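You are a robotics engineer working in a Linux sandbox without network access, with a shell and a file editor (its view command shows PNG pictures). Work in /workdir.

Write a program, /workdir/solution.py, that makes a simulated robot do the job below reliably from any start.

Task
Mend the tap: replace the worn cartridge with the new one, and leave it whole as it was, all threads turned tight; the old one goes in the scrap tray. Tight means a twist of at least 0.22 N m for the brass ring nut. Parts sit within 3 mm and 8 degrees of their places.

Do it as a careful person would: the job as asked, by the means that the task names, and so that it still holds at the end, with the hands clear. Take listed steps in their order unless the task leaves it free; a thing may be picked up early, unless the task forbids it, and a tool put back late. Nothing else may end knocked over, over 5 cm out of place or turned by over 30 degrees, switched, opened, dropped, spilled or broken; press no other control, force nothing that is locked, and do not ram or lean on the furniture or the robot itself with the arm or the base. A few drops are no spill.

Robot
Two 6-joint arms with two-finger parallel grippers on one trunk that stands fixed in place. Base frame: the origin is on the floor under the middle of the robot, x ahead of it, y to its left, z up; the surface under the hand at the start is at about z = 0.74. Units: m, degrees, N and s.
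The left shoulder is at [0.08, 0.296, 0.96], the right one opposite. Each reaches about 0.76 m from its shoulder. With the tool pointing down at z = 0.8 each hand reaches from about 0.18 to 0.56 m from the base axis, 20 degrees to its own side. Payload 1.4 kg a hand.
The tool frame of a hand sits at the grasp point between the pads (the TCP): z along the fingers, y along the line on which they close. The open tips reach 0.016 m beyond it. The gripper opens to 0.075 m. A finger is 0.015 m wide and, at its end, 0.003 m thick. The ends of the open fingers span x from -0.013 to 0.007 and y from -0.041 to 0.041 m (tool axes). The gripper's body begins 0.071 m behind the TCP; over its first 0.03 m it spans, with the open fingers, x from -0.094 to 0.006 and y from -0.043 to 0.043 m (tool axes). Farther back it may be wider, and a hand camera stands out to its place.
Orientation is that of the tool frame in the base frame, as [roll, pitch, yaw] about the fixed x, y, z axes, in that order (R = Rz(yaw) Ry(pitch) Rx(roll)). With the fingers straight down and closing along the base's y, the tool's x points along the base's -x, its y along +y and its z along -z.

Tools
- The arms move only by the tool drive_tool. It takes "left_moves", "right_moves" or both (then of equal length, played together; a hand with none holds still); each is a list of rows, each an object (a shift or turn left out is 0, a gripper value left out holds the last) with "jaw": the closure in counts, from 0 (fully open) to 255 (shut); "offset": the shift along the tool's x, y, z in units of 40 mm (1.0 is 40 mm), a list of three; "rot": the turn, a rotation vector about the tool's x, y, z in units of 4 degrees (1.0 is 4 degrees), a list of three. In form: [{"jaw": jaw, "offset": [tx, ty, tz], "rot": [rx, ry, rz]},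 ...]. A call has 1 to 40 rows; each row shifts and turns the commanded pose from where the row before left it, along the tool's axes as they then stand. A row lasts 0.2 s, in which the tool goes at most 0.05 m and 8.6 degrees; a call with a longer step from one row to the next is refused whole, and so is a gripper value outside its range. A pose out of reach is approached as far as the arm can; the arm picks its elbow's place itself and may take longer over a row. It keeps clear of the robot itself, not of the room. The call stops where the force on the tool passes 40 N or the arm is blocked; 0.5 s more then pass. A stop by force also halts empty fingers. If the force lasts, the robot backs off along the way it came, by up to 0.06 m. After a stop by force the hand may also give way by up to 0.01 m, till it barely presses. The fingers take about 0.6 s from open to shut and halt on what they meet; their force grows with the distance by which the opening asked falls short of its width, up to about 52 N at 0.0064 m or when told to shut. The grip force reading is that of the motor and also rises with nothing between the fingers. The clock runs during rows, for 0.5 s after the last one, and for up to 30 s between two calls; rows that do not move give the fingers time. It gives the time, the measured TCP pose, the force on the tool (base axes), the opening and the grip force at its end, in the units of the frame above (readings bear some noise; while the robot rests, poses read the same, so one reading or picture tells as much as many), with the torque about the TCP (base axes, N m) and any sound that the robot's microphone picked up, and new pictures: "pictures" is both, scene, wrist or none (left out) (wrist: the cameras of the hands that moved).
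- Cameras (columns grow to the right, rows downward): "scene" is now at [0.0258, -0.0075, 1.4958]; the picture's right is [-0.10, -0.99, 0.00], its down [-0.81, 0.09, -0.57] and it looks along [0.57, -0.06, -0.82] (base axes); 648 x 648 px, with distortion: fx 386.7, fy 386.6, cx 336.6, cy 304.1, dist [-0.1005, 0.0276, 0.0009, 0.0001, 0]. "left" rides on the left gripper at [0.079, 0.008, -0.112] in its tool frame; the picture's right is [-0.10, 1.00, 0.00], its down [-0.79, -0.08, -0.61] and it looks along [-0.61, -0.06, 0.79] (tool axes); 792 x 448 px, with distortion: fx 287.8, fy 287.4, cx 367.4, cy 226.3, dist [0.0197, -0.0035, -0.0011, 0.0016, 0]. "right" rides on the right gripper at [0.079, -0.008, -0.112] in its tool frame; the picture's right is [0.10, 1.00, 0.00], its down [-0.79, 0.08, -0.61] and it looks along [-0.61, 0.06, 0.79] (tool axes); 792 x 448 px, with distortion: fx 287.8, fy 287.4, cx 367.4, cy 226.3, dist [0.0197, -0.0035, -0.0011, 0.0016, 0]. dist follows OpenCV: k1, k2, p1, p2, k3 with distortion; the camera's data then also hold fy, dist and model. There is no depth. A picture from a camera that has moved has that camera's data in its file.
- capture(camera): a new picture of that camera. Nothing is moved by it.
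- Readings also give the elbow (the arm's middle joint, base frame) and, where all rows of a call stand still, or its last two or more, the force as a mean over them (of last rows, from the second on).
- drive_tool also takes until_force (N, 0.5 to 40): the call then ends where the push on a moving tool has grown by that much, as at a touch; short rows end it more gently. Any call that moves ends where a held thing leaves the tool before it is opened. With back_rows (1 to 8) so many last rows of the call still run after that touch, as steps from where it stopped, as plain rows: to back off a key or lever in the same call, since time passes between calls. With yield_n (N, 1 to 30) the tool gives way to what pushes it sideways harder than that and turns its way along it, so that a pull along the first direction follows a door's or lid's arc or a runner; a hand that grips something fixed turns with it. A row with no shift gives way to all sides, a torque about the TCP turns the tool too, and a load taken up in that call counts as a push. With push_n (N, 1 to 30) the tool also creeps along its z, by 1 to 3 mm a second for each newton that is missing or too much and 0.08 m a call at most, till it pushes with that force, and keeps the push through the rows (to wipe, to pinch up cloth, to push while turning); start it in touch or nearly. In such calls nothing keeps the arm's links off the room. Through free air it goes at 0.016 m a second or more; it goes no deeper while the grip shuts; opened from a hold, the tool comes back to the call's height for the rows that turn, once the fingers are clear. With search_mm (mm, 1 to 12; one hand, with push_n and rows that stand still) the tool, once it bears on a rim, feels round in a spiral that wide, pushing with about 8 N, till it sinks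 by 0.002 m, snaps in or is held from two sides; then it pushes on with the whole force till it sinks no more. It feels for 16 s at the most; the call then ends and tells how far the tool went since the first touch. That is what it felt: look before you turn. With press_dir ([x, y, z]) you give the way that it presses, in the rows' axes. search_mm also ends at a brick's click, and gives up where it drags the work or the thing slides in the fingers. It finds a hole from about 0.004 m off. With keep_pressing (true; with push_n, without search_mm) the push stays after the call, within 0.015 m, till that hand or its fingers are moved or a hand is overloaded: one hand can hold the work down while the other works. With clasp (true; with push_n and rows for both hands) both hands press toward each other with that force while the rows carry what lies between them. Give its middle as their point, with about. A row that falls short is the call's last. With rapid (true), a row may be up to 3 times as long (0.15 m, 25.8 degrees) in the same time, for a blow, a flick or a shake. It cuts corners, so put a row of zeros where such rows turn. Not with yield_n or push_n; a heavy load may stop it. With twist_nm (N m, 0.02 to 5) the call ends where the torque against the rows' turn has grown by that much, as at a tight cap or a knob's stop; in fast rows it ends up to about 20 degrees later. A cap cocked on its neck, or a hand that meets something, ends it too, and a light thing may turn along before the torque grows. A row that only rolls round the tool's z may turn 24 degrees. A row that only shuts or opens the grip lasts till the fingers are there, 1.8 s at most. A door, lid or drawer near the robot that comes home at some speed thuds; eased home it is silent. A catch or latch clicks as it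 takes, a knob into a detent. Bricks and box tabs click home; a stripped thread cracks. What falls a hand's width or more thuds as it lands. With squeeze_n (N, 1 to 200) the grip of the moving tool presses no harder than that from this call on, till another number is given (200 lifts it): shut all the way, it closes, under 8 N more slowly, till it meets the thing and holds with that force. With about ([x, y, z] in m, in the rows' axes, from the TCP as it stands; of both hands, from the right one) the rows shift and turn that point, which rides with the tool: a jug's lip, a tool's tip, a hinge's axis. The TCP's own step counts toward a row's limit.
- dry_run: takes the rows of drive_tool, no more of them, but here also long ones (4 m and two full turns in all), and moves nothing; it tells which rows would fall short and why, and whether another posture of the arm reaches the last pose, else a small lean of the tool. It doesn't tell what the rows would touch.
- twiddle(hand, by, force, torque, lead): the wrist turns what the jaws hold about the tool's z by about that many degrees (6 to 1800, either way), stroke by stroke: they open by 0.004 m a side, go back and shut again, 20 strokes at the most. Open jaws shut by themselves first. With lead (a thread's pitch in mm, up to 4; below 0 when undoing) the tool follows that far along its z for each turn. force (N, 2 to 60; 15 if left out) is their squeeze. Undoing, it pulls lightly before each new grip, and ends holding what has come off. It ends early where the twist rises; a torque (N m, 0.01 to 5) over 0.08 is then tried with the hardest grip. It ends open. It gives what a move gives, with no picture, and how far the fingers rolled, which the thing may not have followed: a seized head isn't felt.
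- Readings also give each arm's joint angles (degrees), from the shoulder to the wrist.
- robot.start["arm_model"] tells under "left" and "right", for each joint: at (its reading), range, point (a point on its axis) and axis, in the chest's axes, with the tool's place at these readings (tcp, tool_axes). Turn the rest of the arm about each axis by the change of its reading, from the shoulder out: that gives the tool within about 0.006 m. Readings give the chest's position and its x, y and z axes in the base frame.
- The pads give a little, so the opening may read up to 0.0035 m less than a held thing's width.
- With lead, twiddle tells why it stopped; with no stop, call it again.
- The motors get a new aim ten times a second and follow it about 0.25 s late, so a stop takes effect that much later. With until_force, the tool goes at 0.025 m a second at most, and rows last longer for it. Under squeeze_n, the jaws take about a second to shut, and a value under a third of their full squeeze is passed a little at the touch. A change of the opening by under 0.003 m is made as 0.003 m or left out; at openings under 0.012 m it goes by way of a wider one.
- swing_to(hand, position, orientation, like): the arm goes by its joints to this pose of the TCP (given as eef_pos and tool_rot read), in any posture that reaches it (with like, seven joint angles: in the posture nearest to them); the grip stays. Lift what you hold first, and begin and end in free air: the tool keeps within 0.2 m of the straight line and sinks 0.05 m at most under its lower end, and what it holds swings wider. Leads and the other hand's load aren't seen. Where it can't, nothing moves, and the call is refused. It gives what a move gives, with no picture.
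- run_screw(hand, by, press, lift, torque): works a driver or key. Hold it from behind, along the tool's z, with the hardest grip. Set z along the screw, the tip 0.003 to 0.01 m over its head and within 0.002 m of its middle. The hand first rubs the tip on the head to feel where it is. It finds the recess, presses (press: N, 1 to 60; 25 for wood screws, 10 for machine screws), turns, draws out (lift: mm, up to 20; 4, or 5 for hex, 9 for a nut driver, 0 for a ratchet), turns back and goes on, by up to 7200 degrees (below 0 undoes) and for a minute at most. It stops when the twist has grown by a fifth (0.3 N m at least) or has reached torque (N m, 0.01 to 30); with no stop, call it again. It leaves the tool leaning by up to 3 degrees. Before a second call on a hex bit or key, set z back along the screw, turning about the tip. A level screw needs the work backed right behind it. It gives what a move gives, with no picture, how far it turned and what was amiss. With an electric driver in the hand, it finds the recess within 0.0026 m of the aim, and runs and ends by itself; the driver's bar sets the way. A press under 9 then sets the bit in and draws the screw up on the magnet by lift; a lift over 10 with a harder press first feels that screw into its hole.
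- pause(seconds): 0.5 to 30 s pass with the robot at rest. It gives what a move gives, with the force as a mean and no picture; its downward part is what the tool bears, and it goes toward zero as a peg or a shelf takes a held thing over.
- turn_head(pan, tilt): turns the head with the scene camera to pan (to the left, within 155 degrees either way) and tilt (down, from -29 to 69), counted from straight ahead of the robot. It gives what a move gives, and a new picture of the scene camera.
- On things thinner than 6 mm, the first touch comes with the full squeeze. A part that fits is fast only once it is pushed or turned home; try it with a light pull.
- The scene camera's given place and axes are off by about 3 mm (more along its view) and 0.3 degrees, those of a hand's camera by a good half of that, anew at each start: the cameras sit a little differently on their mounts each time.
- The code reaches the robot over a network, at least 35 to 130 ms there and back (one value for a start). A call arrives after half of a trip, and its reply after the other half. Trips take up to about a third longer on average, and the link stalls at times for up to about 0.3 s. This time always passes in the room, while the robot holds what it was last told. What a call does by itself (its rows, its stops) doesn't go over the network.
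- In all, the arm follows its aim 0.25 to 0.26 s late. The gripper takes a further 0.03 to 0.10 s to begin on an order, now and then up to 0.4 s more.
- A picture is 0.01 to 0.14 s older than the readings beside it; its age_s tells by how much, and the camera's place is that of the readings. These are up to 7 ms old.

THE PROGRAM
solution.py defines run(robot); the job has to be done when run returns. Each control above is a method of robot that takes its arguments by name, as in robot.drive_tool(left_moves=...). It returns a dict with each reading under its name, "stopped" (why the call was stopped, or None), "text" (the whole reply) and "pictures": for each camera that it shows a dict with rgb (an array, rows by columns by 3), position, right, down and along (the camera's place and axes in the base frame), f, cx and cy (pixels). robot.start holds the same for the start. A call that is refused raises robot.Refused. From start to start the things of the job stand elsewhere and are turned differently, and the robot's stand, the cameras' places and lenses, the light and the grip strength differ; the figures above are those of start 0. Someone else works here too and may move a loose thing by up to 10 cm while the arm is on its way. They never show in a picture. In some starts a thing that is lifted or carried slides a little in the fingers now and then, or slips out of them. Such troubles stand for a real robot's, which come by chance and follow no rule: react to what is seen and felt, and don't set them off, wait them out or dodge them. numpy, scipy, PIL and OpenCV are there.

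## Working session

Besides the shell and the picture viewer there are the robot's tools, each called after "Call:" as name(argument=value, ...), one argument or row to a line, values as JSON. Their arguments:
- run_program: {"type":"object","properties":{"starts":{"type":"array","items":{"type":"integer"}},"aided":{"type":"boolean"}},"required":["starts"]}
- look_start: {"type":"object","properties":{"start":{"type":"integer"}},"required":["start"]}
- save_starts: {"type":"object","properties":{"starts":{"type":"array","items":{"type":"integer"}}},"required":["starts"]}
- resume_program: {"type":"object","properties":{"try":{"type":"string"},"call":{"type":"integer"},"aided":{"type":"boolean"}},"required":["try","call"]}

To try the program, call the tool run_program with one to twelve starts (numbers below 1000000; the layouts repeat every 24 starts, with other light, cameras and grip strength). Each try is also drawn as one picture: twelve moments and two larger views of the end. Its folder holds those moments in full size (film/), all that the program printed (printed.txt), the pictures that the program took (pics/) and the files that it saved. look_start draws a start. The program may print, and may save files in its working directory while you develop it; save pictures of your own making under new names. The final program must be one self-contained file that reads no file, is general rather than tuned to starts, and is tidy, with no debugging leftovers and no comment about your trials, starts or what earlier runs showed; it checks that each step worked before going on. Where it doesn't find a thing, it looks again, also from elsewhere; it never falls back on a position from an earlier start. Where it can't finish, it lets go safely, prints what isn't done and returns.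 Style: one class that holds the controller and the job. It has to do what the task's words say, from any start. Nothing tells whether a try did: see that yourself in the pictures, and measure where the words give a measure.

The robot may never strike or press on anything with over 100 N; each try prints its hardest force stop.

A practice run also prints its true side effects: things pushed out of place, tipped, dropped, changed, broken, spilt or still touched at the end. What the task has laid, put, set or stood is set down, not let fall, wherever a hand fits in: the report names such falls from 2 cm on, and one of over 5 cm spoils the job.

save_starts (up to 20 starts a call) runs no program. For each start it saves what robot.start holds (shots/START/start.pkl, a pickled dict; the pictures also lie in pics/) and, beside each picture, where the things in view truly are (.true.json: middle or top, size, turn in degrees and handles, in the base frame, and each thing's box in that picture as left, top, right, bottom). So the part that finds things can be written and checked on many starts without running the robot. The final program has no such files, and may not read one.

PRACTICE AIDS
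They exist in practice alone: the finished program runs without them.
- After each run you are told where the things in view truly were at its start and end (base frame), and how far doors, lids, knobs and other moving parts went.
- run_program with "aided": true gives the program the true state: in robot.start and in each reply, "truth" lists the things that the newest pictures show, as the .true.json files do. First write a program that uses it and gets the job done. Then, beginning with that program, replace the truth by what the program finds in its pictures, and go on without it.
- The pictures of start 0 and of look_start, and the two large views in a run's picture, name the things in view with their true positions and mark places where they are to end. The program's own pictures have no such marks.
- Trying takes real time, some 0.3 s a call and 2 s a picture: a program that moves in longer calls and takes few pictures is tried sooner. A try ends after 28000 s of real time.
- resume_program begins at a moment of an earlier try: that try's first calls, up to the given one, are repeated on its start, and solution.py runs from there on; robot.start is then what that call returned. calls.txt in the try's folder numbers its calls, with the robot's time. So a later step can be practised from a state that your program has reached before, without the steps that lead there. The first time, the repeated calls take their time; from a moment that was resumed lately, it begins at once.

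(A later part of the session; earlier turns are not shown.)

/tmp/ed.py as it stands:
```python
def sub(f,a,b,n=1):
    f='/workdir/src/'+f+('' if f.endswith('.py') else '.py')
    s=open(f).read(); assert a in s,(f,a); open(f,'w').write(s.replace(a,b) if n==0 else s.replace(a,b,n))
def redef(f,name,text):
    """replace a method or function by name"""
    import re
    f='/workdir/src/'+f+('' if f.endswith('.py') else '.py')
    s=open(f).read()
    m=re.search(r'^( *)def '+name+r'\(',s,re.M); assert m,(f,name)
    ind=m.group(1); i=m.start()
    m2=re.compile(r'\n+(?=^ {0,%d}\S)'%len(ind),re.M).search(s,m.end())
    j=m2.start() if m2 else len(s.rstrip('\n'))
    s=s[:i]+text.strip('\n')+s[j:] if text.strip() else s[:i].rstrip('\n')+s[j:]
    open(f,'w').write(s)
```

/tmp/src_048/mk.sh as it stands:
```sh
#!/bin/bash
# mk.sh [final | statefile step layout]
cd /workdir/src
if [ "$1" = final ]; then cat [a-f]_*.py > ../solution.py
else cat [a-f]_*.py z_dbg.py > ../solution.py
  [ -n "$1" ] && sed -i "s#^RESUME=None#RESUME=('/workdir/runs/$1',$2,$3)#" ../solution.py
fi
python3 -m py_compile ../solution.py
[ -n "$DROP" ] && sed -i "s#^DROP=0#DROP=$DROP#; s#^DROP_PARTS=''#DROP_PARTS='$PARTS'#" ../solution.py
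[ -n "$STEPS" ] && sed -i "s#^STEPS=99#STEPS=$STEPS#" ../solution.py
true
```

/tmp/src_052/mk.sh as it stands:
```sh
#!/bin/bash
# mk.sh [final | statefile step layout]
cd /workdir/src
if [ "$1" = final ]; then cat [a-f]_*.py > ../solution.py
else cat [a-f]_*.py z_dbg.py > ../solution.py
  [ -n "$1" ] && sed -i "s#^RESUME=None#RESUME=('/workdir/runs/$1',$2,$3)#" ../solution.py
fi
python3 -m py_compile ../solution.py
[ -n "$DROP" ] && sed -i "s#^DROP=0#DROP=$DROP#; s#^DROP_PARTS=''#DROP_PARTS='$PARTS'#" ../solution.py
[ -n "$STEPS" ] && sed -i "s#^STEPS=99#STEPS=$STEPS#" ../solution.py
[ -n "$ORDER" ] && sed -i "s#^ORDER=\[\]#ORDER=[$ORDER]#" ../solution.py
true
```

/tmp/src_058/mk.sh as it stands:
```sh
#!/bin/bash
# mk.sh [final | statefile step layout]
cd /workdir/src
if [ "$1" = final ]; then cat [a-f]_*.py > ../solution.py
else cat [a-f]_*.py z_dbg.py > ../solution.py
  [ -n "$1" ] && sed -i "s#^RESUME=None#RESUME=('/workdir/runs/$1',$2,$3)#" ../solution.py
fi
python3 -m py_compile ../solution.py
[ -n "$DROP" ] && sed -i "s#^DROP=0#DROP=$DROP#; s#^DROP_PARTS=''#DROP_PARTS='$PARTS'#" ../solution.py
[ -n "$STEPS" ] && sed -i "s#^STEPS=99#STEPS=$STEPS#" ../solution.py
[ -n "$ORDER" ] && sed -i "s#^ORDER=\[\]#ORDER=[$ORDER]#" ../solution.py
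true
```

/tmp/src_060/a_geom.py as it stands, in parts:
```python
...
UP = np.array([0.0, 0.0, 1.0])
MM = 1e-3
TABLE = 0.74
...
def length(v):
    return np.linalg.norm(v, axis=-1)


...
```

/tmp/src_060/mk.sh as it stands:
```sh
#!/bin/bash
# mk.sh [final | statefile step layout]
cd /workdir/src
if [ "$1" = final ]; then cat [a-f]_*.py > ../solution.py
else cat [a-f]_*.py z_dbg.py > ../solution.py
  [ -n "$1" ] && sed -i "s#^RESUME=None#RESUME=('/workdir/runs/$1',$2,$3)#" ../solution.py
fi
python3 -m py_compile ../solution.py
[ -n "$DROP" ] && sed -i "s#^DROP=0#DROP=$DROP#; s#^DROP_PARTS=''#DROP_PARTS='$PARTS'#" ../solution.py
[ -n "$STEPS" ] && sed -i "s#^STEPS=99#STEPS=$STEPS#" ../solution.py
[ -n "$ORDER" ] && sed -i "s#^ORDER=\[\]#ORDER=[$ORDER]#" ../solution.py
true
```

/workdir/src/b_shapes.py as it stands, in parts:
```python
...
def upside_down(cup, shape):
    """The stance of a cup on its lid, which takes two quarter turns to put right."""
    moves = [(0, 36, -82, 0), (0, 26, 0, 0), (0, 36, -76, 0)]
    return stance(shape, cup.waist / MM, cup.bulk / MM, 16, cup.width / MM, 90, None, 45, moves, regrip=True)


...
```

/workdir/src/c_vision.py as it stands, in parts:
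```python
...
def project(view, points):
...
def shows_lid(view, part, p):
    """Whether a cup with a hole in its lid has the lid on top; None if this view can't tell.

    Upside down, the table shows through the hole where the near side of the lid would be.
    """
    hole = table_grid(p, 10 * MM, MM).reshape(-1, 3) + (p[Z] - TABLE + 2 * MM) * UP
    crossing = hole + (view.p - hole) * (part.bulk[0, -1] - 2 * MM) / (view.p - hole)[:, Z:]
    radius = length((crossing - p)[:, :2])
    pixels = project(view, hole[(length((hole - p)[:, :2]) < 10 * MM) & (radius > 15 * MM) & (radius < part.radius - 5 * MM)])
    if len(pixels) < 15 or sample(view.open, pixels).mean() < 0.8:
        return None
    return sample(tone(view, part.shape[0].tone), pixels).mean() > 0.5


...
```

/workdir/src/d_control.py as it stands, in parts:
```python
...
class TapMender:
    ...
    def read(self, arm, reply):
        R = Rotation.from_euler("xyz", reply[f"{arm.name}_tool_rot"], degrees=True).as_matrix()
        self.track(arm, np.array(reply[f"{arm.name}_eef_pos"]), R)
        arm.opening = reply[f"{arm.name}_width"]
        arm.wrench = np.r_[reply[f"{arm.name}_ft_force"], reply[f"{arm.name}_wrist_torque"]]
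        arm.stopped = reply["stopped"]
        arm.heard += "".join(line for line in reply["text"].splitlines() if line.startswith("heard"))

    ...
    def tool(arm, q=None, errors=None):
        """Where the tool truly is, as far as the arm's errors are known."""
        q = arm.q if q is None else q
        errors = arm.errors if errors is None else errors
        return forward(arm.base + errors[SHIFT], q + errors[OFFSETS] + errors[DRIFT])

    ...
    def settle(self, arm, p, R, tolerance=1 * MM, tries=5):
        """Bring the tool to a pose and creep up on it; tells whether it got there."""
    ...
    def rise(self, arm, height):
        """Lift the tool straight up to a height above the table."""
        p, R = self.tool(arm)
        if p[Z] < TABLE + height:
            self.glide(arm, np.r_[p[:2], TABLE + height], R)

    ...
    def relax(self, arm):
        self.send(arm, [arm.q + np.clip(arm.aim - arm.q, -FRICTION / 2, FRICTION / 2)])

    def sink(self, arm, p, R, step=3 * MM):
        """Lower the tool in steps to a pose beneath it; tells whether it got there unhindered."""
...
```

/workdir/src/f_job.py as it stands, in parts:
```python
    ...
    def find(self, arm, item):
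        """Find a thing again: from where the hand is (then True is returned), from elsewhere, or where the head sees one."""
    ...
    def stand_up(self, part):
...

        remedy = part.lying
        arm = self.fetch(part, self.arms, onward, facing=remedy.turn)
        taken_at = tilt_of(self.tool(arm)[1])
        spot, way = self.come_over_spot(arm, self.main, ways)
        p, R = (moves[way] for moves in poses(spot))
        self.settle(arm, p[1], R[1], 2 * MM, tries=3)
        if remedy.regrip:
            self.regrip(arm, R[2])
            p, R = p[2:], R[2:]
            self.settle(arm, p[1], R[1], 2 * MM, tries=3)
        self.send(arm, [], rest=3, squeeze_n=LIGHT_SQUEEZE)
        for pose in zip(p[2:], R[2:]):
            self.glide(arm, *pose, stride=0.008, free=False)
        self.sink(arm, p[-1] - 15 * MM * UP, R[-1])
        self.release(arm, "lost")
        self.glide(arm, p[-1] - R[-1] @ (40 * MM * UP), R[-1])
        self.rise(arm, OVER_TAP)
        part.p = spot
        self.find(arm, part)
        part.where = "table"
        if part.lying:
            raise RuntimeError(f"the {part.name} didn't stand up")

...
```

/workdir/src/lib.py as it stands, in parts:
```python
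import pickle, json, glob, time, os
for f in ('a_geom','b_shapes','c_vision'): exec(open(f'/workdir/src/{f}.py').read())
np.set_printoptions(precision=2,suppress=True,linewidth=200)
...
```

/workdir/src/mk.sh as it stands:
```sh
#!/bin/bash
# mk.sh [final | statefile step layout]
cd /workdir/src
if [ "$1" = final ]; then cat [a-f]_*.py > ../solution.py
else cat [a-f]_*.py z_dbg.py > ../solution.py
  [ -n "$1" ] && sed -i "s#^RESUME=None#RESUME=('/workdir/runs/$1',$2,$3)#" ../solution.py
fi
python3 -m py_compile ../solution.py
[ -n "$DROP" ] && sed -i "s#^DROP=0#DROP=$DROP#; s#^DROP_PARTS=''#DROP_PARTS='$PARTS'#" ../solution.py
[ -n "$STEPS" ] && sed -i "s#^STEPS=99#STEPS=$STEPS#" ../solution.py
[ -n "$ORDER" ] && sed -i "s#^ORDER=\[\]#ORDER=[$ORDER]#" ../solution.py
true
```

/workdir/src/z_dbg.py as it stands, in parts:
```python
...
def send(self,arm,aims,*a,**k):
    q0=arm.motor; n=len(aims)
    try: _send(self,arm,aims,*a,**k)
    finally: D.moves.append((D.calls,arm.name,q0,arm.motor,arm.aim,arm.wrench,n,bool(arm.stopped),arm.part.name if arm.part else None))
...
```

Call:
resume_program(
  try="060_start120",
  call=54,
  aided=true,
)

```text
start 120: the program ran to its end; ended at 1289 s after 585 calls; force stops 0; side effects: none; picture: runs/062_start120/film.png
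truly, at the start (base frame, m): new cartridge middle [0.59, 0.044, 0.773], turned 65.0 degrees; chrome dome middle [0.49, 0.2, 0.832], turned -90.0 degrees; tap lever middle [0.49, 0.168, 0.871], turned -90.0 degrees; scrap tray top [0.5, -0.272, 0.744], turned -105.0 degrees; scrap tray middle [0.5, -0.272, 0.755], turned -105.0 degrees; 60 mm tile wedge middle [0.305, -0.41, 0.746], turned -99.0 degrees
truly, at the end (base frame, m): new cartridge middle [0.59, 0.044, 0.773], turned 65.0 degrees; brass ring nut middle [0.49, 0.2, 0.83], turned -90.0 degrees; chrome dome middle [0.365, -0.091, 0.767], turned -87.0 degrees; tap lever middle [0.441, 0.378, 0.757], turned 10.0 degrees; worn cartridge middle [0.489, 0.2, 0.838], turned -90.0 degrees; scrap tray top [0.5, -0.272, 0.744], turned -105.0 degrees; 60 mm tile wedge middle [0.305, -0.41, 0.746], turned -99.0 degrees
#111 Setback while recovering: the dome didn't stand up
#155 Setback while recovering: the dome didn't stand up
#205 Setback while recovering: the dome didn't stand up
#245 Setback while recovering: the dome didn't stand up
#274 Setback while recovering: the dome slipped out of the fingers
#307 Setback while recovering: the dome is nowhere to be seen
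#316 Setback while recovering: the dome is another way up than it seemed
#349 Setback while fitting the dome: the dome is nowhere to be seen
#381 Setback while fitting the dome: the dome is nowhere to be seen
#413 Setback while fitting the dome: the dome is nowhere to be seen
#445 Setback while fitting the dome: the dome is nowhere to be seen
#477 Setback while fitting the dome: the dome is nowhere to be seen
#509 Setback while fitting the dome: the dome is nowhere to be seen
#541 Setback while fitting the dome: the dome is nowhere to be seen
#573 Setback while fitting the dome: the dome is nowhere to be seen
#605 Setback while fitting the dome: the dome is nowhere to be seen
#637 Setback while fitting the dome: the dome is nowhere to be seen
#639 Not done: fitting the dome
```

```bash
cd /workdir; src/lg 062_start120 . 150
```

```text
> recover() #54 t0
  rise(left,0.168) #56 t76.9 l p[-156.3 -123.9 162.2] h-40 tl2.5,0.8 w57.6 F[-0.5 0.5 -3.3] Tz0.00
  rise(right,0.168) #57 t77.7 r p[-454.8 -764.4 263.] h-96 tl10.2,-0.2 w75.0 F[0.4 -1.6 0.3] Tz0.03
  > retrieve(dome) #57 t77.7
    > find(left,dome) #57 t77.7
      sight_thing(dome,0.13,left) pic 1 False [..]
      travel(left) #59 t79.0 l p[-173.4 -122.8 173.5] h-40 tl0.4,0.2 w57.6 F[2.8 -1.2 -0.3] Tz-0.04
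      sight_thing(dome,0.22,left) pic 2 False [..]
      travel(left) #61 t82.0 l p[-167.9 -139.2 170.9] h20 tl-0.1,-0.2 w57.6 F[1.3 -0.7 -1.] Tz-0.02
      sight_thing(dome,0.22,left) pic 3 False [..]
      travel(left) #63 t86.7 l p[-158.8 -106.1 169.8] h-100 tl-0.3,0.1 w57.6 F[2.6 -2.1 0.7] Tz0.06
      sight_thing(dome,0.22,left) pic 4 False [..]
      travel(left) #65 t92.6 l p[-157.5 -144.4 171.2] h60 tl-0.1,-0.0 w57.6 F[1.1 -2.3 -0.3] Tz-0.05
      sight_thing(dome,0.22,left) pic 5 True [..] [-115.5 -242.5 0.] -1 LYING1 ERR [0.5 -2.5 0.] yaw 0.0 tilt 0.0/180
    > stand_up(dome) #66 t92.6
      travel(left) #67 t98.3 l p[-448.9 361.3 259.8] h95 tl8.2,0.9 w57.6 F[-0.7 3.1 1.4] Tz-0.01
      > calibrate(right,2) #67 t98.3
        travel(right) #68 t105.9 r p[-77.7 -72.4 161.6] h51 tl24.8,0.4 w75.0 F[-1.1 -2.1 -0.4] Tz0.03
        sight_tap(right) pic 6 True [(87, 0.98), (87, 0.98)] x [-0. -0.1 0.1 -0.1 0. -0.] p [-77.1 -81.2 154.3]
        travel(right) #70 t108.1 r p[-111.4 -29.9 152.6] h20 tl30.5,-0.2 w75.0 F[1. -1. -0.4] Tz0.06
        sight_tap(right) pic 7 True [(92, 0.92)] x [-0.9 1. 1.2 0.4 -0.2 -0.] p [-111.3 -31. 151.8]
      > pick(right,dome) #71 t108.1
        travel(right,0.075) #72 t110.7 r p[-115.8 -240.9 102.7] h40 tl45.5,0.3 w75.0 F[2.5 3.7 -0.6] Tz-0.04
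        > find(right,dome) #72 t110.7
          sight_thing(dome,0.13,right) pic 8 True [..] [-121. -244. 0.] -1 LYING1 ERR [-5. -4. 0.] yaw 0.0 tilt 0.0/180
        settle(right,0.0025) True #76 t113.8 r p[-124.6 -245.5 58.4] h40 tl45.2,0.2 w75.0 F[0.9 2.5 -3.1] Tz-0.06
        sight_thing(dome,0,right) pic 9 True [(30, 0.64)] [-121.8 -243.9 0.] -2 LYING1 ERR [-5.8 -3.9 0.] yaw 0.0 tilt 0.0/180
        settle(right,0.0015) True #79 t115.9 r p[-125.3 -248. 22.] h40 tl44.6,-0.1 w75.0 F[2.6 -0.5 -0.3] Tz0.05
        sight_thing(dome,0,right) pic 10 True [(26, 0.63)] [-129.8 -249.7 0.] -2 LYING1 ERR [-13.8 -9.7 0.] yaw 0.0 tilt 0.0/180
        settle(right) False #85 t120.4 r p[-132. -252.4 24.] h40 tl45.2,-0.1 w75.0 F[1.9 -0.1 0.4] Tz0.00
        grasp(right,dome) #86 t121.6 r p[-132.1 -252.1 24.] h40 tl45.2,-0.2 w51.0 F[-0.6 -0.9 1.4] Tz-0.02
        rise(right,0.0977) #87 t123.2 r p[-133.2 -251.9 98.8] h40 tl45.3,-0.2 w50.8 F[-0.6 0.8 -2.8] Tz0.03
        sight_held(right) pic 11 False [(3, 0.08), (2, 0.05)] hold [14.7 0. 19.3] x [-0.9 -0.8 -4.1 2.3 1.4 -2.6] ERR [-12.9 -11.6 -1.] yaw 0.0 tilt 0.2/180
       carry zmax 91 room 40
      travel(right) #89 t127.7 r p[-163. -188.7 76.2] h-40 tl-36.2,0.2 w50.8 F[-4.8 -1.4 1.] Tz0.03
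      sight_held(right) pic 12 False [(11, 0.31), (11, 0.31)] hold [14.7 0. 19.3] x [0.1 -0.1 -0. 0.2 -0.2 0.4] ERR [-15.9 10.1 46.7] yaw 0.0 tilt 81.3/99
      is_bare(right) True #90 t127.7 r p[-162.2 -188.9 76.6] h-40 tl-36.2,0.2 w50.8 F[-4.8 -1.4 1.] Tz0.03
      settle(right,0.002) True #91 t129.0 r p[-165.5 -189.3 44.7] h-40 tl-37.3,-0.8 w50.8 F[0.5 -0.9 1.8] Tz0.02
      > regrip(right) #91 t129.0
         follow #92 t129.9 r p[-165.5 -189.1 44.5] h-40 tl-37.3,-0.7 w50.8 F[0.9 -0.7 3.] Tz0.04
         follow #93 t130.7 r p[-165.9 -189. 44.2] h-40 tl-37.5,-0.5 w50.8 F[-2.1 -2. 3.1] Tz-0.04
         follow #94 t131.5 r p[-165.8 -188.2 44.] h-40 tl-37.9,-0.8 w50.8 F[-1.9 -2.3 4.] Tz0.04
        sink(right) False #94 t131.5 r p[-165.8 -188.2 44.] h-40 tl-37.9,-0.8 w50.8 F[-1.9 -2.3 4.] Tz0.04
        settle(right,0.002) True #97 t137.2 r p[-173.4 -181.6 43.5] h-40 tl45.2,0.5 w62.9 F[-0.3 -5.1 1.] Tz-0.01
        rise(right,0.0682) #99 t139.6 r p[-173.7 -181. 70.4] h-40 tl45.4,0.6 w50.8 F[0.5 -1.6 -1.8] Tz0.00
      settle(right,0.002) True #100 t143.3 r p[-166.7 -188.8 41.6] h-40 tl-30.3,-0.2 w50.8 F[-4.7 -1.5 1.] Tz0.00
       follow #102 t145.3 r p[-164.2 -187.5 40.] h-40 tl-30.5,0.4 w51.7 F[1.5 0.1 0.3] Tz0.07
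       follow #103 t146.1 r p[-165.2 -187.7 38.3] h-40 tl-31.1,0.3 w51.7 F[-2.2 -0.5 0.5] Tz-0.01
       follow #104 t146.9 r p[-164.9 -187.7 37.9] h-40 tl-31.0,0.3 w51.7 F[-0.3 -0.1 4.] Tz0.04
       follow #105 t147.7 r p[-164.2 -187.3 37.6] h-40 tl-30.9,0.2 w51.7 F[3.5 -0.5 3.7] Tz0.05
       follow #106 t148.5 r p[-164.4 -187.8 36.8] h-40 tl-30.8,0.2 w51.7 F[3.8 -1.5 4.7] Tz0.00
      sink(right) False #106 t148.5 r p[-164.4 -187.8 36.8] h-40 tl-30.8,0.2 w51.7 F[3.8 -1.5 4.7] Tz0.00
      release(right,lost) #108 t150.4 r p[-163.6 -186.9 38.4] h-40 tl-30.9,0.3 w74.8 F[-3.8 -1.7 0.8] Tz0.01
      rise(right,0.168) #110 t153.4 r p[-149.6 -199.8 167.8] h-40 tl-30.9,0.3 w74.8 F[-0.7 0.3 -2.8] Tz0.01
      > find(right,dome) #110 t153.4
        sight_thing(dome,0.13,right) pic 13 True [..] [-172.7 -171.4 0.] -2 LYING1 ERR [-1.7 5.6 0.] yaw 0.0 tilt 0.0/0
PRINT Setback while recovering: the dome didn't stand up
> recover() #111 t153.4
  rise(left,0.168) #112 t154.4 l p[-449.5 359.5 259.7] h96 tl8.1,0.9 w57.6 F[0.7 1.5 -0.4] Tz0.02
  rise(right,0.168) #113 t155.2 r p[-148.1 -197.4 173.] h-40 tl-31.5,0.7 w74.8 F[-0.1 0.6 -1.7] Tz-0.01
  > retrieve(dome) #113 t155.2
    > find(right,dome) #113 t155.2
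      sight_thing(dome,0.13,right) pic 14 True [..] [-172.9 -168.2 0.] -1 LYING1 ERR [-1.9 8.8 0.] yaw 0.0 tilt 0.0/0
    > stand_up(dome) #114 t155.2
      travel(right) #115 t161.3 r p[-445.5 -760.7 263.2] h-95 tl9.4,1.5 w74.8 F[0.1 -2.4 1.9] Tz-0.05
      > pick(left,dome) #115 t161.3
        travel(left,0.075) #116 t168.0 l p[-176.3 -166.5 101.2] h-51 tl45.1,0.1 w74.8 F[0.7 1.1 2.3] Tz0.02
        > find(left,dome) #116 t168.0
          sight_thing(dome,0.13,left) pic 15 True [..] [-167.8 -183.6 0.] 3 LYING1 ERR [3.2 -6.6 0.] yaw 0.0 tilt 0.0/0
        settle(left,0.0025) True #118 t169.4 l p[-171.9 -178.8 54.7] h-50 tl44.4,0.1 w74.8 F[-2.2 2.6 2.7] Tz0.02
        sight_thing(dome,0,left) pic 16 True [(24, 0.53)] [-165.6 -187.4 0.] 3 LYING1 ERR [5.4 -10.4 0.] yaw 0.0 tilt 0.0/0
        settle(left,0.0015) True #122 t172.2 l p[-167.9 -182.7 22.2] h-50 tl44.9,-0.0 w74.8 F[-0.9 0.6 1.8] Tz0.01
        sight_thing(dome,0,left) pic 17 False [(15, 0.44)]
        settle(left) True #124 t173.2 l p[-168.7 -183.9 22.8] h-50 tl45.1,-0.3 w74.8 F[1.6 0. -0.8] Tz0.04
        grasp(left,dome) #125 t174.9 l p[-169.3 -184. 22.6] h-50 tl45.0,-0.2 w51.7 F[-0.4 0.6 0.8] Tz0.01
        rise(left,0.0977) #126 t176.6 l p[-169. -184.7 99.4] h-51 tl45.5,-0.1 w51.7 F[0.5 1.1 -3.1] Tz0.02
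        sight_held(left) pic 18 False [(4, 0.11), (4, 0.11)] hold [12.4 0. 19.5] x [0. 0. -0.3 0.3 -0.3 -0.4] ERR [5.6 -10.8 1.] yaw 0.0 tilt 0.6/1
       carry zmax 95 room 41
      travel(left) #128 t180.6 l p[-172.7 -143.7 75.6] h-110 tl-36.2,-0.1 w51.7 F[-1.3 3.8 1.2] Tz0.02
      sight_held(left) pic 19 False [(7, 0.19), (7, 0.19)] hold [12.4 0. 19.5] x [0.8 2.6 0.1 -0. -0.7 1.] ERR [3. 15.9 27.] yaw 0.0 tilt 81.3/81
      is_bare(left) True #129 t180.6 l p[-173.3 -143.4 75.3] h-110 tl-36.3,-0.1 w51.7 F[-1.3 3.8 1.2] Tz0.02
      settle(left,0.002) True #130 t181.8 l p[-171.5 -146.6 43.1] h-110 tl-37.0,-0.3 w51.7 F[-0.8 3.8 1.6] Tz0.01
      > regrip(left) #130 t181.8
         follow #131 t182.6 l p[-172. -146.7 38.7] h-110 tl-37.1,-0.4 w51.7 F[-1.3 3.9 0.6] Tz0.04
         follow #132 t183.4 l p[-171.2 -147.9 34.] h-110 tl-36.8,0.1 w51.7 F[-0.7 1.9 1.7] Tz0.01
         follow #133 t184.2 l p[-170.7 -145.9 30.6] h-110 tl-36.9,-0.3 w51.7 F[-0.7 1.8 0.8] Tz0.03
         follow #134 t185.1 l p[-170.9 -147.8 27.5] h-110 tl-36.9,0.2 w51.7 F[-1.6 4.7 2.1] Tz-0.01
         follow #135 t185.9 l p[-171.2 -147.7 24.5] h-110 tl-37.0,-0.0 w51.7 F[0.4 -2. 0.9] Tz0.01
         follow #136 t186.7 l p[-171.4 -147.4 24.] h-110 tl-37.1,-0.2 w51.7 F[-0.9 1.9 4.] Tz0.02
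        sink(left) True #136 t186.7 l p[-171.4 -147.4 24.] h-110 tl-37.1,-0.2 w51.7 F[-0.9 1.9 4.] Tz0.02
        settle(left,0.002) True #140 t193.2 l p[-168. -137.1 25.1] h-110 tl45.5,0.0 w62.7 F[-2.2 0.5 0.8] Tz-0.01
        rise(left,0.05) #142 t195.4 l p[-165.2 -138.3 51.1] h-110 tl45.5,0.5 w52.6 F[1.6 -1.1 -1.3] Tz-0.03
      settle(left,0.002) True #143 t199.0 l p[-173.1 -145.7 41.4] h-110 tl-30.3,0.1 w52.6 F[-0.8 1.4 -0.9] Tz0.00
       follow #145 t201.1 l p[-172.7 -144.9 38.3] h-110 tl-30.9,-0.0 w53.2 F[-0.7 1.4 0.7] Tz-0.03
       follow #146 t201.9 l p[-171.9 -142.9 35.2] h-110 tl-30.7,-0.6 w53.2 F[-0.5 1.5 0.9] Tz0.05
       follow #147 t202.8 l p[-171.8 -145.3 30.9] h-110 tl-30.6,0.2 w53.2 F[0.4 0.1 0.5] Tz-0.03
       follow #148 t203.6 l p[-171.7 -145.3 30.5] h-110 tl-30.6,-0.0 w53.2 F[0.2 -0.3 2.3] Tz0.03
       follow #149 t204.4 l p[-171.8 -144.9 29.9] h-110 tl-30.7,-0.0 w53.2 F[-3.8 4.2 5.3] Tz0.08
       follow #150 t205.2 l p[-171.8 -144.9 29.8] h-110 tl-30.6,0.1 w53.2 F[-1. -1. 3.6] Tz-0.02
      sink(left) False #150 t205.2 l p[-171.8 -144.9 29.8] h-110 tl-30.6,0.1 w53.2 F[-1. -1. 3.6] Tz-0.02
      release(left,lost) #152 t207.1 l p[-171.8 -144.6 30.2] h-110 tl-30.7,-0.0 w75.0 F[1.6 -1.8 -0.2] Tz0.03
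      rise(left,0.168) #154 t210.1 l p[-180.7 -162.9 167.6] h-110 tl-30.4,1.4 w75.0 F[0.5 -0.7 -2.5] Tz-0.02
      > find(left,dome) #154 t210.1
        sight_thing(dome,0.13,left) pic 20 True [..] [-177.4 -157.3 0.] -1 LYING1 ERR [-5.4 -3.3 0.] yaw 0.0 tilt 0.0/180
PRINT Setback while recovering: the dome didn't stand up
> recover() #155 t210.1
  rise(left,0.168) #157 t211.9 l p[-181.5 -164.4 169.7] h-110 tl-29.6,2.0 w75.0 F[0.4 0.6 0.1] Tz-0.01
  rise(right,0.168) #158 t212.7 r p[-446.4 -759.1 262.8] h-95 tl9.2,1.4 w74.8 F[0.2 -1.5 0.] Tz-0.01
  > retrieve(dome) #158 t212.7
    > find(left,dome) #158 t212.7
      sight_thing(dome,0.13,left) pic 21 True [..] [-177.8 -158. 0.] -4 LYING1 ERR [-5.8 -4. 0.] yaw 0.0 tilt 0.0/180
    > stand_up(dome) #159 t212.7
      > pick(left,dome) #159 t212.7
        travel(left,0.075) #160 t217.0 l p[-178.6 -156.4 99.1] h-50 tl45.1,0.1 w75.0 F[0.9 -1.4 2.2] Tz0.01
        > find(left,dome) #160 t217.0
          sight_thing(dome,0.13,left) pic 22 True [..] [-176.4 -152.9 0.] -1 LYING1 ERR [-4.4 1.1 0.] yaw 0.0 tilt 0.0/180
        settle(left,0.0025) True #165 t220.9 l p[-180. -150.5 56.4] h-50 tl45.0,-0.1 w75.0 F[-0.3 1.1 2.2] Tz0.00
        sight_thing(dome,0,left) pic 23 True [(35, 0.74)] [-177.4 -152.2 0.] -0 LYING1 ERR [-5.4 1.8 0.] yaw 0.0 tilt 0.0/180
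        settle(left,0.0015) True #167 t222.1 l p[-179.1 -149. 22.7] h-50 tl44.6,-0.3 w75.0 F[-0.7 -1.1 3.3] Tz0.01
        sight_thing(dome,0,left) pic 24 True [(27, 0.61)] [-174.7 -153.8 0.] -1 LYING1 ERR [-2.7 0.2 0.] yaw 0.0 tilt 0.0/180
        settle(left) False #173 t226.3 l p[-178.7 -149.9 22.8] h-50 tl45.1,-0.0 w75.0 F[0.9 -1.2 -1.6] Tz0.03
        grasp(left,dome) #174 t228.1 l p[-179.1 -150.1 22.8] h-50 tl45.1,-0.0 w51.9 F[0.7 -1.4 0.6] Tz0.01
        rise(left,0.0977) #175 t229.7 l p[-179.4 -150.4 99.7] h-51 tl45.9,-0.0 w51.9 F[0. 1.4 -3.7] Tz-0.02
        sight_held(left) pic 25 False [(4, 0.11), (2, 0.06)] hold [12.2 0. 20.1] x [-0.2 -0.2 -2.7 2.8 -3.2 -4.] ERR [-1.4 -1.2 2.] yaw 0.0 tilt 0.7/179
       carry zmax 91 room 34
      travel(left) #177 t233.7 l p[-171.4 -146.8 75.7] h-110 tl-35.7,0.1 w51.9 F[-1.4 3.7 0.6] Tz0.04
      sight_held(left) pic 26 False [(9, 0.24), (10, 0.28)] hold [12.2 0. 20.1] x [-0.4 -1. -0.7 0.7 -0.2 -0.] ERR [2.8 12.7 37.3] yaw 0.0 tilt 81.0/99
      is_bare(left) True #178 t233.7 l p[-171.6 -146.7 75.4] h-110 tl-35.9,0.2 w51.9 F[-1.4 3.7 0.6] Tz0.04
      settle(left,0.002) True #179 t234.9 l p[-171.8 -146.8 43.9] h-110 tl-36.5,-0.1 w51.9 F[-1.3 2.1 1.8] Tz0.07
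      > regrip(left) #179 t234.9
         follow #180 t235.7 l p[-172.2 -146.6 40.] h-110 tl-36.5,-0.2 w51.9 F[-1.4 1.9 2.8] Tz0.06
         follow #181 t236.6 l p[-172.6 -146.1 36.] h-110 tl-36.7,-0.3 w51.9 F[-0.2 3.1 0.9] Tz0.07
         follow #182 t237.4 l p[-172.5 -145.8 34.7] h-111 tl-36.8,-0.6 w51.9 F[-1.9 2.8 2.5] Tz0.06
         follow #183 t238.2 l p[-172.6 -145.7 34.5] h-110 tl-36.8,-0.2 w51.9 F[-1.4 2.2 3.] Tz0.02
         follow #184 t239.0 l p[-172.5 -145.8 34.2] h-110 tl-36.8,-0.4 w51.9 F[-4.4 3.6 3.7] Tz0.03
         follow #185 t239.8 l p[-172.5 -145.8 33.9] h-110 tl-37.0,-0.6 w51.9 F[-4.1 4.2 5.8] Tz0.05
        sink(left) False #185 t239.8 l p[-172.5 -145.8 33.9] h-110 tl-37.0,-0.6 w51.9 F[-4.1 4.2 5.8] Tz0.05
        settle(left,0.002) True #188 t245.7 l p[-168.4 -134.7 33.6] h-110 tl45.6,0.1 w62.9 F[0.3 -0.4 2.3] Tz0.05
        rise(left,0.0585) #190 t248.4 l p[-170. -133.2 59.1] h-110 tl45.9,0.1 w52.1 F[2.1 -1. -1.9] Tz0.02
      settle(left,0.002) True #191 t252.2 l p[-172.5 -143.7 41.9] h-110 tl-30.1,-0.2 w52.1 F[-2.1 6.6 1.6] Tz-0.02
       follow #193 t254.2 l p[-170.9 -146.6 39.3] h-110 tl-30.0,0.5 w52.6 F[-1.4 2.4 0.] Tz-0.04
       follow #194 t255.0 l p[-171.1 -146. 36.2] h-110 tl-30.2,0.2 w52.6 F[-0.7 2.1 1.8] Tz0.00
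       follow #195 t255.8 l p[-171.5 -145.6 34.2] h-110 tl-30.1,-0.0 w52.6 F[1.5 -2.3 1.4] Tz0.06
       follow #196 t256.6 l p[-171.6 -145.4 33.8] h-110 tl-30.2,-0.0 w52.6 F[-0.9 1. 2.2] Tz-0.04
       follow #197 t257.5 l p[-171.5 -145. 33.4] h-110 tl-30.4,0.1 w52.6 F[-2.2 4. 4.4] Tz-0.02
       follow #198 t258.3 l p[-171.1 -145.2 32.2] h-110 tl-30.6,0.3 w52.6 F[-0.3 -0.9 3.7] Tz-0.04
       follow #199 t259.1 l p[-171. -145.8 31.3] h-110 tl-30.5,0.3 w52.6 F[-1.6 0.9 5.6] Tz0.00
       follow #200 t259.9 l p[-171.9 -145.8 25.5] h-110 tl-30.2,-0.0 w52.6 F[0.8 -2.2 4.] Tz0.04
      sink(left) True #200 t259.9 l p[-171.9 -145.8 25.5] h-110 tl-30.2,-0.0 w52.6 F[0.8 -2.2 4.] Tz0.04
      release(left,lost) #202 t261.8 l p[-170.8 -146.9 26.6] h-110 tl-30.2,0.2 w74.6 F[-0.8 2.1 0.7] Tz0.01
```

```bash
cd /workdir; cat src/pv; src/pv 0.6 3 062_start120:8,9,10,13,14,15,16,20,22
```

```text
#!/usr/bin/env python3
# pv scale cols run:pic ...   (pic index as in log, or fNN for film)
import sys,glob,os,cv2,numpy as np
sc=float(sys.argv[1]); cols=int(sys.argv[2]); ims=[]
for s in sys.argv[3:]:
    d,ks=s.split(':'); d=glob.glob('/workdir/runs/'+d)[0]
    files=sorted((f for f in glob.glob(d+'/pics/*.png') if not os.path.basename(f).startswith('000')),key=lambda f:int(os.path.basename(f).split('_')[0]))
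    for k in ks.split(','):
        f=sorted(glob.glob(d+'/film/*.png'))[int(k[1:])] if k[0]=='f' else files[int(k)-1]
        im=cv2.imread(f)
        if 'left' in os.path.basename(f) or 'right' in os.path.basename(f): im=im[::-1,::-1].copy()
        im=cv2.resize(im,None,fx=sc,fy=sc,interpolation=cv2.INTER_AREA if sc<1 else cv2.INTER_CUBIC)
        cv2.putText(im,os.path.basename(d)+':'+k,(3,12),0,0.42,(0,255,255),1); ims.append(im)
h=max(i.shape[0] for i in ims); w=max(i.shape[1] for i in ims)
S=np.zeros((h*((len(ims)+cols-1)//cols),w*cols,3),np.uint8)
for k,i in enumerate(ims): S[k//cols*h:k//cols*h+i.shape[0],k%cols*w:k%cols*w+i.shape[1]]=i
cv2.imwrite('/tmp/m.png',S)
```

View /tmp/m.png

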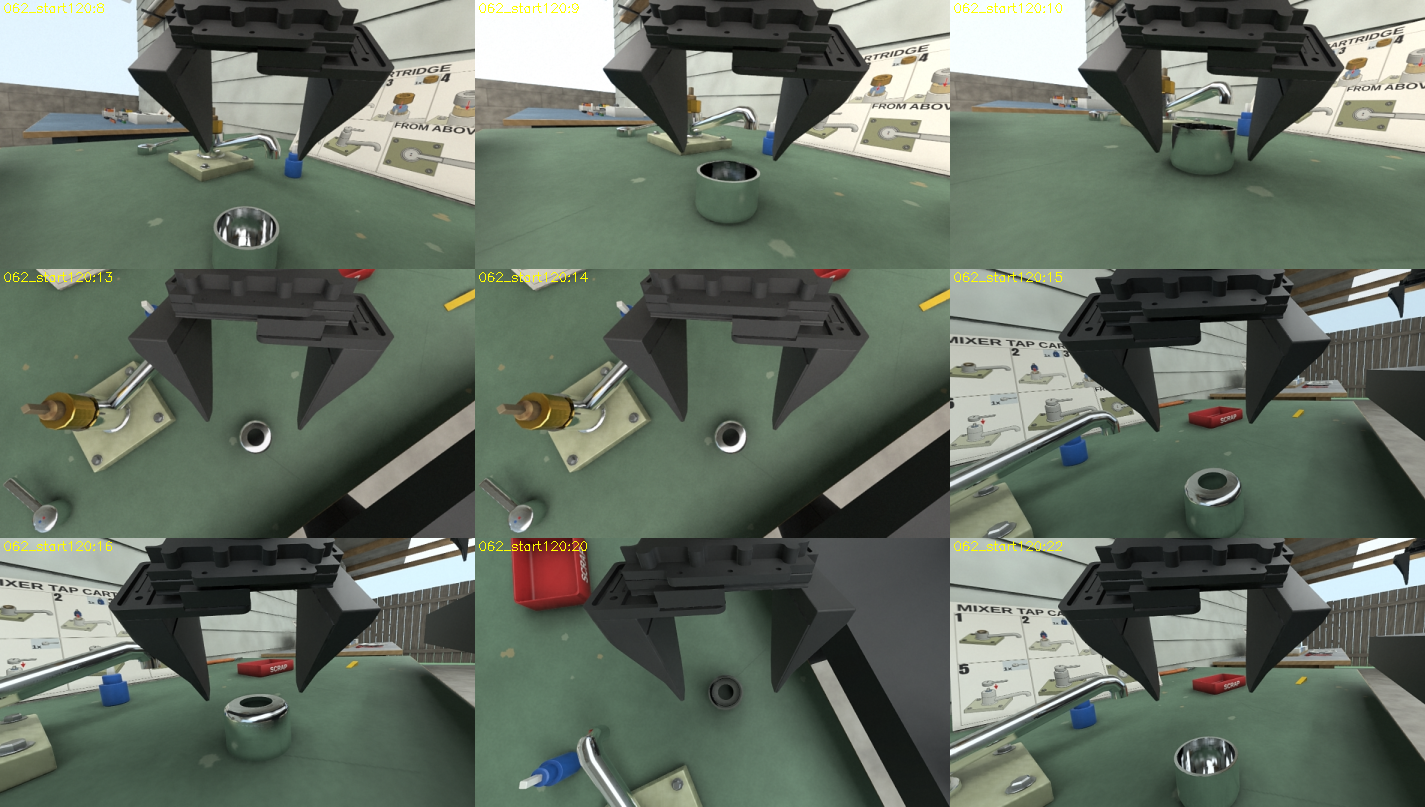

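```bash
cd /workdir; cat > /tmp/e1.py <<'EOF'
exec(open('/tmp/ed.py').read())
sub('f_job','''        part.p = spot
        self.find(arm, part)
''','''        vars(part).update(part.stances[0], p=spot)
        self.find(arm, part)
''')
sub('c_vision','''    pixels = project(view, hole[(length((hole - p)[:, :2]) < 10 * MM) & (radius > 15 * MM) & (radius < part.radius - 5 * MM)])
''','''    behind_lid = (length((hole - p)[:, :2]) < 10 * MM) & (radius > 15 * MM) & (radius < part.radius - 5 * MM)
    pixels = project(view, hole[behind_lid])
''')
EOF
python3 /tmp/e1.py; STEPS=1 src/mk.sh 060_start120/state_54.pkl 7 0,1; src/lg 062_start120 "#245 t" 70
```

```text
> recover() #245 t310.7
  rise(left,0.168) #247 t312.5 l p[-179.1 -165.3 168.1] h-110 tl-30.5,2.2 w74.8 F[1.7 -2.9 0.7] Tz0.00
  rise(right,0.168) #248 t313.3 r p[-447.3 -758.6 262.7] h-95 tl9.3,1.3 w74.8 F[0.5 -0.7 -0.6] Tz0.00
  > retrieve(dome) #248 t313.3
    > find(left,dome) #248 t313.3
      sight_thing(dome,0.13,left) pic 35 True [..] [-174.3 -142.3 0.] 1 LYING1 
    > stand_up(dome) #249 t313.3
      travel(left) #250 t320.6 l p[-451.9 360.5 261.5] h95 tl8.3,0.1 w74.8 F[0.1 3.6 2.3] Tz-0.02
      > pick(right,dome) #250 t320.6
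        travel(right,0.075) #251 t327.4 r p[-175.7 -145.4 102.2] h60 tl45.2,-0.0 w74.8 F[0.6 -0.2 1.7] Tz-0.04
        > find(right,dome) #251 t327.4
          sight_thing(dome,0.13,right) pic 36 True [..] [-173.3 -141.6 0.] -2 LYING1 
        settle(right,0.0025) True #253 t328.8 r p[-175.7 -145.4 56.7] h60 tl44.7,-0.0 w74.8 F[0.6 -0.3 3.] Tz0.03
        sight_thing(dome,0,right) pic 37 True [(36, 0.8)] [-173.4 -142.2 0.] -3 LYING1 
        settle(right,0.0015) True #256 t331.0 r p[-175.2 -147.3 21.9] h60 tl44.8,-0.2 w74.8 F[2. 1.5 -3.4] Tz0.07
        sight_thing(dome,0,right) pic 38 False [(21, 0.51)]
        settle(right) True #260 t333.6 r p[-175.7 -146.4 22.9] h60 tl45.0,0.1 w74.8 F[0.1 1.5 1.2] Tz-0.02
        grasp(right,dome) #261 t335.3 r p[-176.2 -146.3 22.7] h60 tl45.0,0.1 w52.1 F[1. -0.4 3.6] Tz-0.02
        rise(right,0.0977) #262 t336.9 r p[-177.8 -147.8 95.5] h60 tl44.7,0.3 w52.1 F[1.4 -0.3 -3.5] Tz0.00
        sight_held(right) pic 39 False [(4, 0.11), (5, 0.14)] hold [12.6 -0. 19.5] x [-0. -0. -0.1 0.1 0.1 -0.1] ERR [-4.7 -4.3 0.1] yaw 0.0 tilt 0.3/180
       carry zmax 88 room 32
      travel(right) #264 t341.6 r p[-164.3 -187.5 77.] h-40 tl-37.3,-0.2 w52.1 F[-2.7 -1.4 0.] Tz0.00
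      sight_held(right) pic 40 False [(12, 0.32), (12, 0.32)] hold [12.6 -0. 19.5] x [-0. 0. -0. -0.2 0.1 -0.3] ERR [-14. 15.3 47.4] yaw 0.0 tilt 82.4/99
      is_bare(right) True #265 t341.6 r p[-163.3 -187.8 77.3] h-40 tl-37.3,-0.2 w52.1 F[-2.7 -1.4 0.] Tz0.00
      settle(right,0.002) True #266 t343.0 r p[-164.4 -188.2 43.8] h-40 tl-37.3,0.2 w52.1 F[0.1 0.2 1.7] Tz-0.01
      > regrip(right) #266 t343.0
         follow #267 t343.8 r p[-164.5 -188.2 43.6] h-40 tl-37.4,0.2 w52.1 F[-2. -1.4 3.6] Tz-0.01
         follow #268 t344.6 r p[-164.5 -187.9 43.4] h-40 tl-37.6,0.2 w52.1 F[-0.7 -0.9 3.3] Tz0.05
         follow #269 t345.4 r p[-164.5 -187.5 43.1] h-40 tl-37.7,0.3 w52.1 F[2.4 0.5 3.3] Tz0.09
        sink(right) False #269 t345.4 r p[-164.5 -187.5 43.1] h-40 tl-37.7,0.3 w52.1 F[2.4 0.5 3.3] Tz0.09
        settle(right,0.002) True #273 t352.1 r p[-173.3 -180.7 45.6] h-40 tl44.7,-0.2 w63.1 F[0. 0.3 0.7] Tz0.00
PRINT Setback while recovering: the dome slipped out of the fingers
> recover() #274 t353.6
  rise(left,0.168) #275 t354.4 l p[-452.1 359.3 260.9] h96 tl8.2,-0.0 w74.8 F[0.2 2.7 1.5] Tz-0.04
  rise(right,0.168) #277 t358.0 r p[-173.5 -178.9 169.6] h-40 tl44.6,0.5 w58.1 F[-1.2 -4.2 -2.3] Tz-0.03
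  > retrieve(dome) #277 t358.0
    > find(right,dome) #277 t358.0
      sight_thing(dome,0.13,right) pic 41 False [..]
      travel(right) #279 t362.1 r p[-193.2 -187.5 172.1] h50 tl0.2,-0.0 w58.1 F[-2.4 -2.7 -0.1] Tz-0.01
      sight_thing(dome,0.22,right) pic 42 False [..]
      travel(right) #281 t365.5 r p[-170.7 -198.3 173.7] h120 tl0.7,-0.5 w58.1 F[2.6 3.8 1.1] Tz-0.01
      sight_thing(dome,0.22,right) pic 43 False [..]
      travel(right) #283 t370.6 r p[-192.8 -170.3 169.4] h-10 tl-0.1,-0.9 w58.1 F[-3.3 -3.2 -1.2] Tz0.01
      sight_thing(dome,0.22,right) pic 44 False [..]
      travel(right) #285 t376.9 r p[-159.5 -192. 174.8] h160 tl0.2,-0.8 w58.1 F[1.8 3.5 1.1] Tz-0.05
      sight_thing(dome,0.22,right) pic 45 False [..]
      travel(right) #287 t384.5 r p[-179.6 -161.8 169.3] h-50 tl0.6,-0.8 w58.1 F[-0.4 -1.9 -0.3] Tz0.03
      sight_thing(dome,0.22,right) pic 46 False [..]
      travel(right) #289 t390.7 r p[-446.8 -758.1 259.5] h-95 tl8.4,1.9 w58.1 F[1.1 -2.9 0.6] Tz-0.06
      strays(dome) [array([0.4, -0.1, 0.7])] #290 t391.8 l p[-452.1 359.3 260.9] h96 tl8.2,-0.0 w74.8 F[0.2 2.7 1.5] Tz-0.04
      travel(right) #291 t397.0 r p[-130.1 -297.3 170.3] h29 tl-0.2,0.3 w58.1 F[-3.4 -2.8 -1.1] Tz0.03
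      sight_thing(dome,0.22,right) pic 48 False [..]
      travel(right) #293 t400.3 r p[-112.3 -317.4 175.8] h100 tl0.1,-0.8 w58.1 F[1.2 0.4 0.3] Tz-0.06
      sight_thing(dome,0.22,right) pic 49 False [..]
      travel(right) #295 t405.5 r p[-123.1 -278.8 171.1] h-30 tl-0.8,-0.5 w58.1 F[-1.3 -0.1 0.4] Tz0.06
      sight_thing(dome,0.22,right) pic 50 False [..]
      travel(right) #297 t411.8 r p[-98.6 -314.3 175.9] h140 tl-0.6,-0.6 w58.1 F[3.1 2.1 0.8] Tz-0.01
      sight_thing(dome,0.22,right) pic 51 False [..]
      travel(right) #299 t419.4 r p[-112.4 -275.4 168.5] h-70 tl-0.1,-0.9 w58.1 F[-3.6 -1.5 -1.6] Tz0.02
      sight_thing(dome,0.22,right) pic 52 False [..]
      travel(right) #301 t424.8 r p[-444.1 -759.7 259.] h-95 tl8.5,2.3 w58.1 F[0.9 -2.9 1.] Tz-0.03
      strays(dome) [array([0.4, -0.1, 0.7])] #302 t426.3 l p[-452.1 359.3 260.9] h96 tl8.2,-0.0 w74.8 F[0.2 2.7 1.5] Tz-0.04
      strays(dome) [array([0.4, -0.1, 0.7])] #303 t428.2 l p[-452.1 359.3 260.9] h96 tl8.2,-0.0 w74.8 F[0.2 2.7 1.5] Tz-0.04
      strays(dome) [array([0.4, -0.1, 0.7])] #304 t430.6 l p[-452.1 359.3 260.9] h96 tl8.2,-0.0 w74.8 F[0.2 2.7 1.5] Tz-0.04
      strays(dome) [array([0.4, -0.1, 0.7])] #305 t433.4 l p[-452.1 359.3 260.9] h96 tl8.2,-0.0 w74.8 F[0.2 2.7 1.5] Tz-0.04
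      strays(dome) [array([0.4, -0.1, 0.7])] #306 t435.4 l p[-452.1 359.3 260.9] h96 tl8.2,-0.0 w74.8 F[0.2 2.7 1.5] Tz-0.04
      strays(dome) [array([0.4, -0.1, 0.7])] #307 t436.9 l p[-452.1 359.3 260.9] h96 tl8.2,-0.0 w74.8 F[0.2 2.7 1.5] Tz-0.04
PRINT Setback while recovering: the dome is nowhere to be seen
> recover() #307 t436.9
  rise(left,0.168) #308 t437.7 l p[-452. 358.6 261.2] h96 tl8.3,-0.1 w74.8 F[0. -0.2 -0.1] Tz-0.04
```

Call:
resume_program(
  try="060_start120",
  call=54,
  aided=true,
)

```text
start 120: the program ran to its end; ended at 209 s after 103 calls; force stops 0; side effects: none; picture: runs/063_start120/film.png
truly, at the start (base frame, m): new cartridge middle [0.59, 0.044, 0.773], turned 65.0 degrees; chrome dome middle [0.49, 0.2, 0.832], turned -90.0 degrees; tap lever middle [0.49, 0.168, 0.871], turned -90.0 degrees; scrap tray top [0.5, -0.272, 0.744], turned -105.0 degrees; scrap tray middle [0.5, -0.272, 0.755], turned -105.0 degrees; 60 mm tile wedge middle [0.305, -0.41, 0.746], turned -99.0 degrees
truly, at the end (base frame, m): new cartridge middle [0.59, 0.044, 0.773], turned 65.0 degrees; brass ring nut middle [0.49, 0.2, 0.83], turned -87.0 degrees; chrome dome middle [0.49, 0.2, 0.832], turned 103.0 degrees; tap lever middle [0.441, 0.378, 0.757], turned 10.0 degrees; worn cartridge middle [0.489, 0.2, 0.838], turned -90.0 degrees; scrap tray top [0.5, -0.272, 0.744], turned -105.0 degrees; 60 mm tile wedge middle [0.305, -0.41, 0.746], turned -99.0 degrees; leaflet middle [0.839, -0.043, 0.873], turned -101.0 degrees
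#157 The tap is mended.
```

```bash
cd /workdir; cat > /tmp/e1.py <<'EOF'
exec(open('/tmp/ed.py').read())
sub('f_job','self.regrip(arm, R[2])','self.regrip(arm, p[2], R[2])')
redef('f_job','regrip','''
    def regrip(self, arm, p, R):
        """Lay the held part down, swing the hand about it to this pose, and take it up again.

        The fingers open only a little, so that a round part can't roll away.
        """
        part = arm.part
        place, axes = self.tool(arm)
        self.sink(arm, place - 25 * MM * UP, axes)
        self.relax(arm)
        arm.part, part.where, part.p = None, "lost", np.r_[p[:2], TABLE]
        self.send(arm, [], opening=part.width + 10 * MM)
        self.settle(arm, p, R, 2 * MM, tries=3)
        arm.part, part.where = part, "hand"
        self.send(arm, [], opening=0, rest=1)
        self.rise(arm, p[Z] - TABLE + 25 * MM)
''')
sub('b_shapes','''    moves = [(0, 36, -82, 0), (0, 26, 0, 0), (0, 36, -76, 0)]''','''    moves = [(0, 36, -82, 0), (0, cup.width / 2 / MM, 0, 0), (0, 36, -76, 0)]''')
EOF
python3 /tmp/e1.py; STEPS=1 src/mk.sh 060_start121/state_386.pkl 6 1,1
```

```text
(no output)
```

Call:
resume_program(
  try="060_start121",
  call=386,
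  aided=true,
)

```text
start 121: the program ran to its end; ended at 785 s after 130 calls; force stops 0; side effects: none; picture: runs/064_start121/film.png
truly, at the start (base frame, m): new cartridge middle [0.37, -0.139, 0.773], turned -38.0 degrees; chrome dome middle [0.49, 0.2, 0.832], turned -90.0 degrees; tap lever middle [0.49, 0.168, 0.871], turned -90.0 degrees; scrap tray top [0.553, -0.171, 0.744], turned -129.0 degrees; 60 mm tile wedge middle [0.305, -0.41, 0.746], turned -99.0 degrees; scrap tray middle [0.553, -0.171, 0.755], turned -129.0 degrees
truly, at the end (base frame, m): new cartridge middle [0.37, -0.139, 0.773], turned -38.0 degrees; brass ring nut middle [0.49, 0.2, 0.83], turned 31.0 degrees; chrome dome middle [0.489, -0.03, 0.757], turned -177.0 degrees; tap lever middle [0.437, 0.379, 0.757], turned 12.0 degrees; worn cartridge middle [0.489, 0.2, 0.838], turned -90.0 degrees; scrap tray top [0.553, -0.171, 0.744], turned -129.0 degrees; 60 mm tile wedge middle [0.305, -0.41, 0.746], turned -99.0 degrees; leaflet middle [0.792, -0.068, 0.873], turned -80.0 degrees; scrap tray middle [0.553, -0.171, 0.755], turned -129.0 degrees
#516 The tap is mended.
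```

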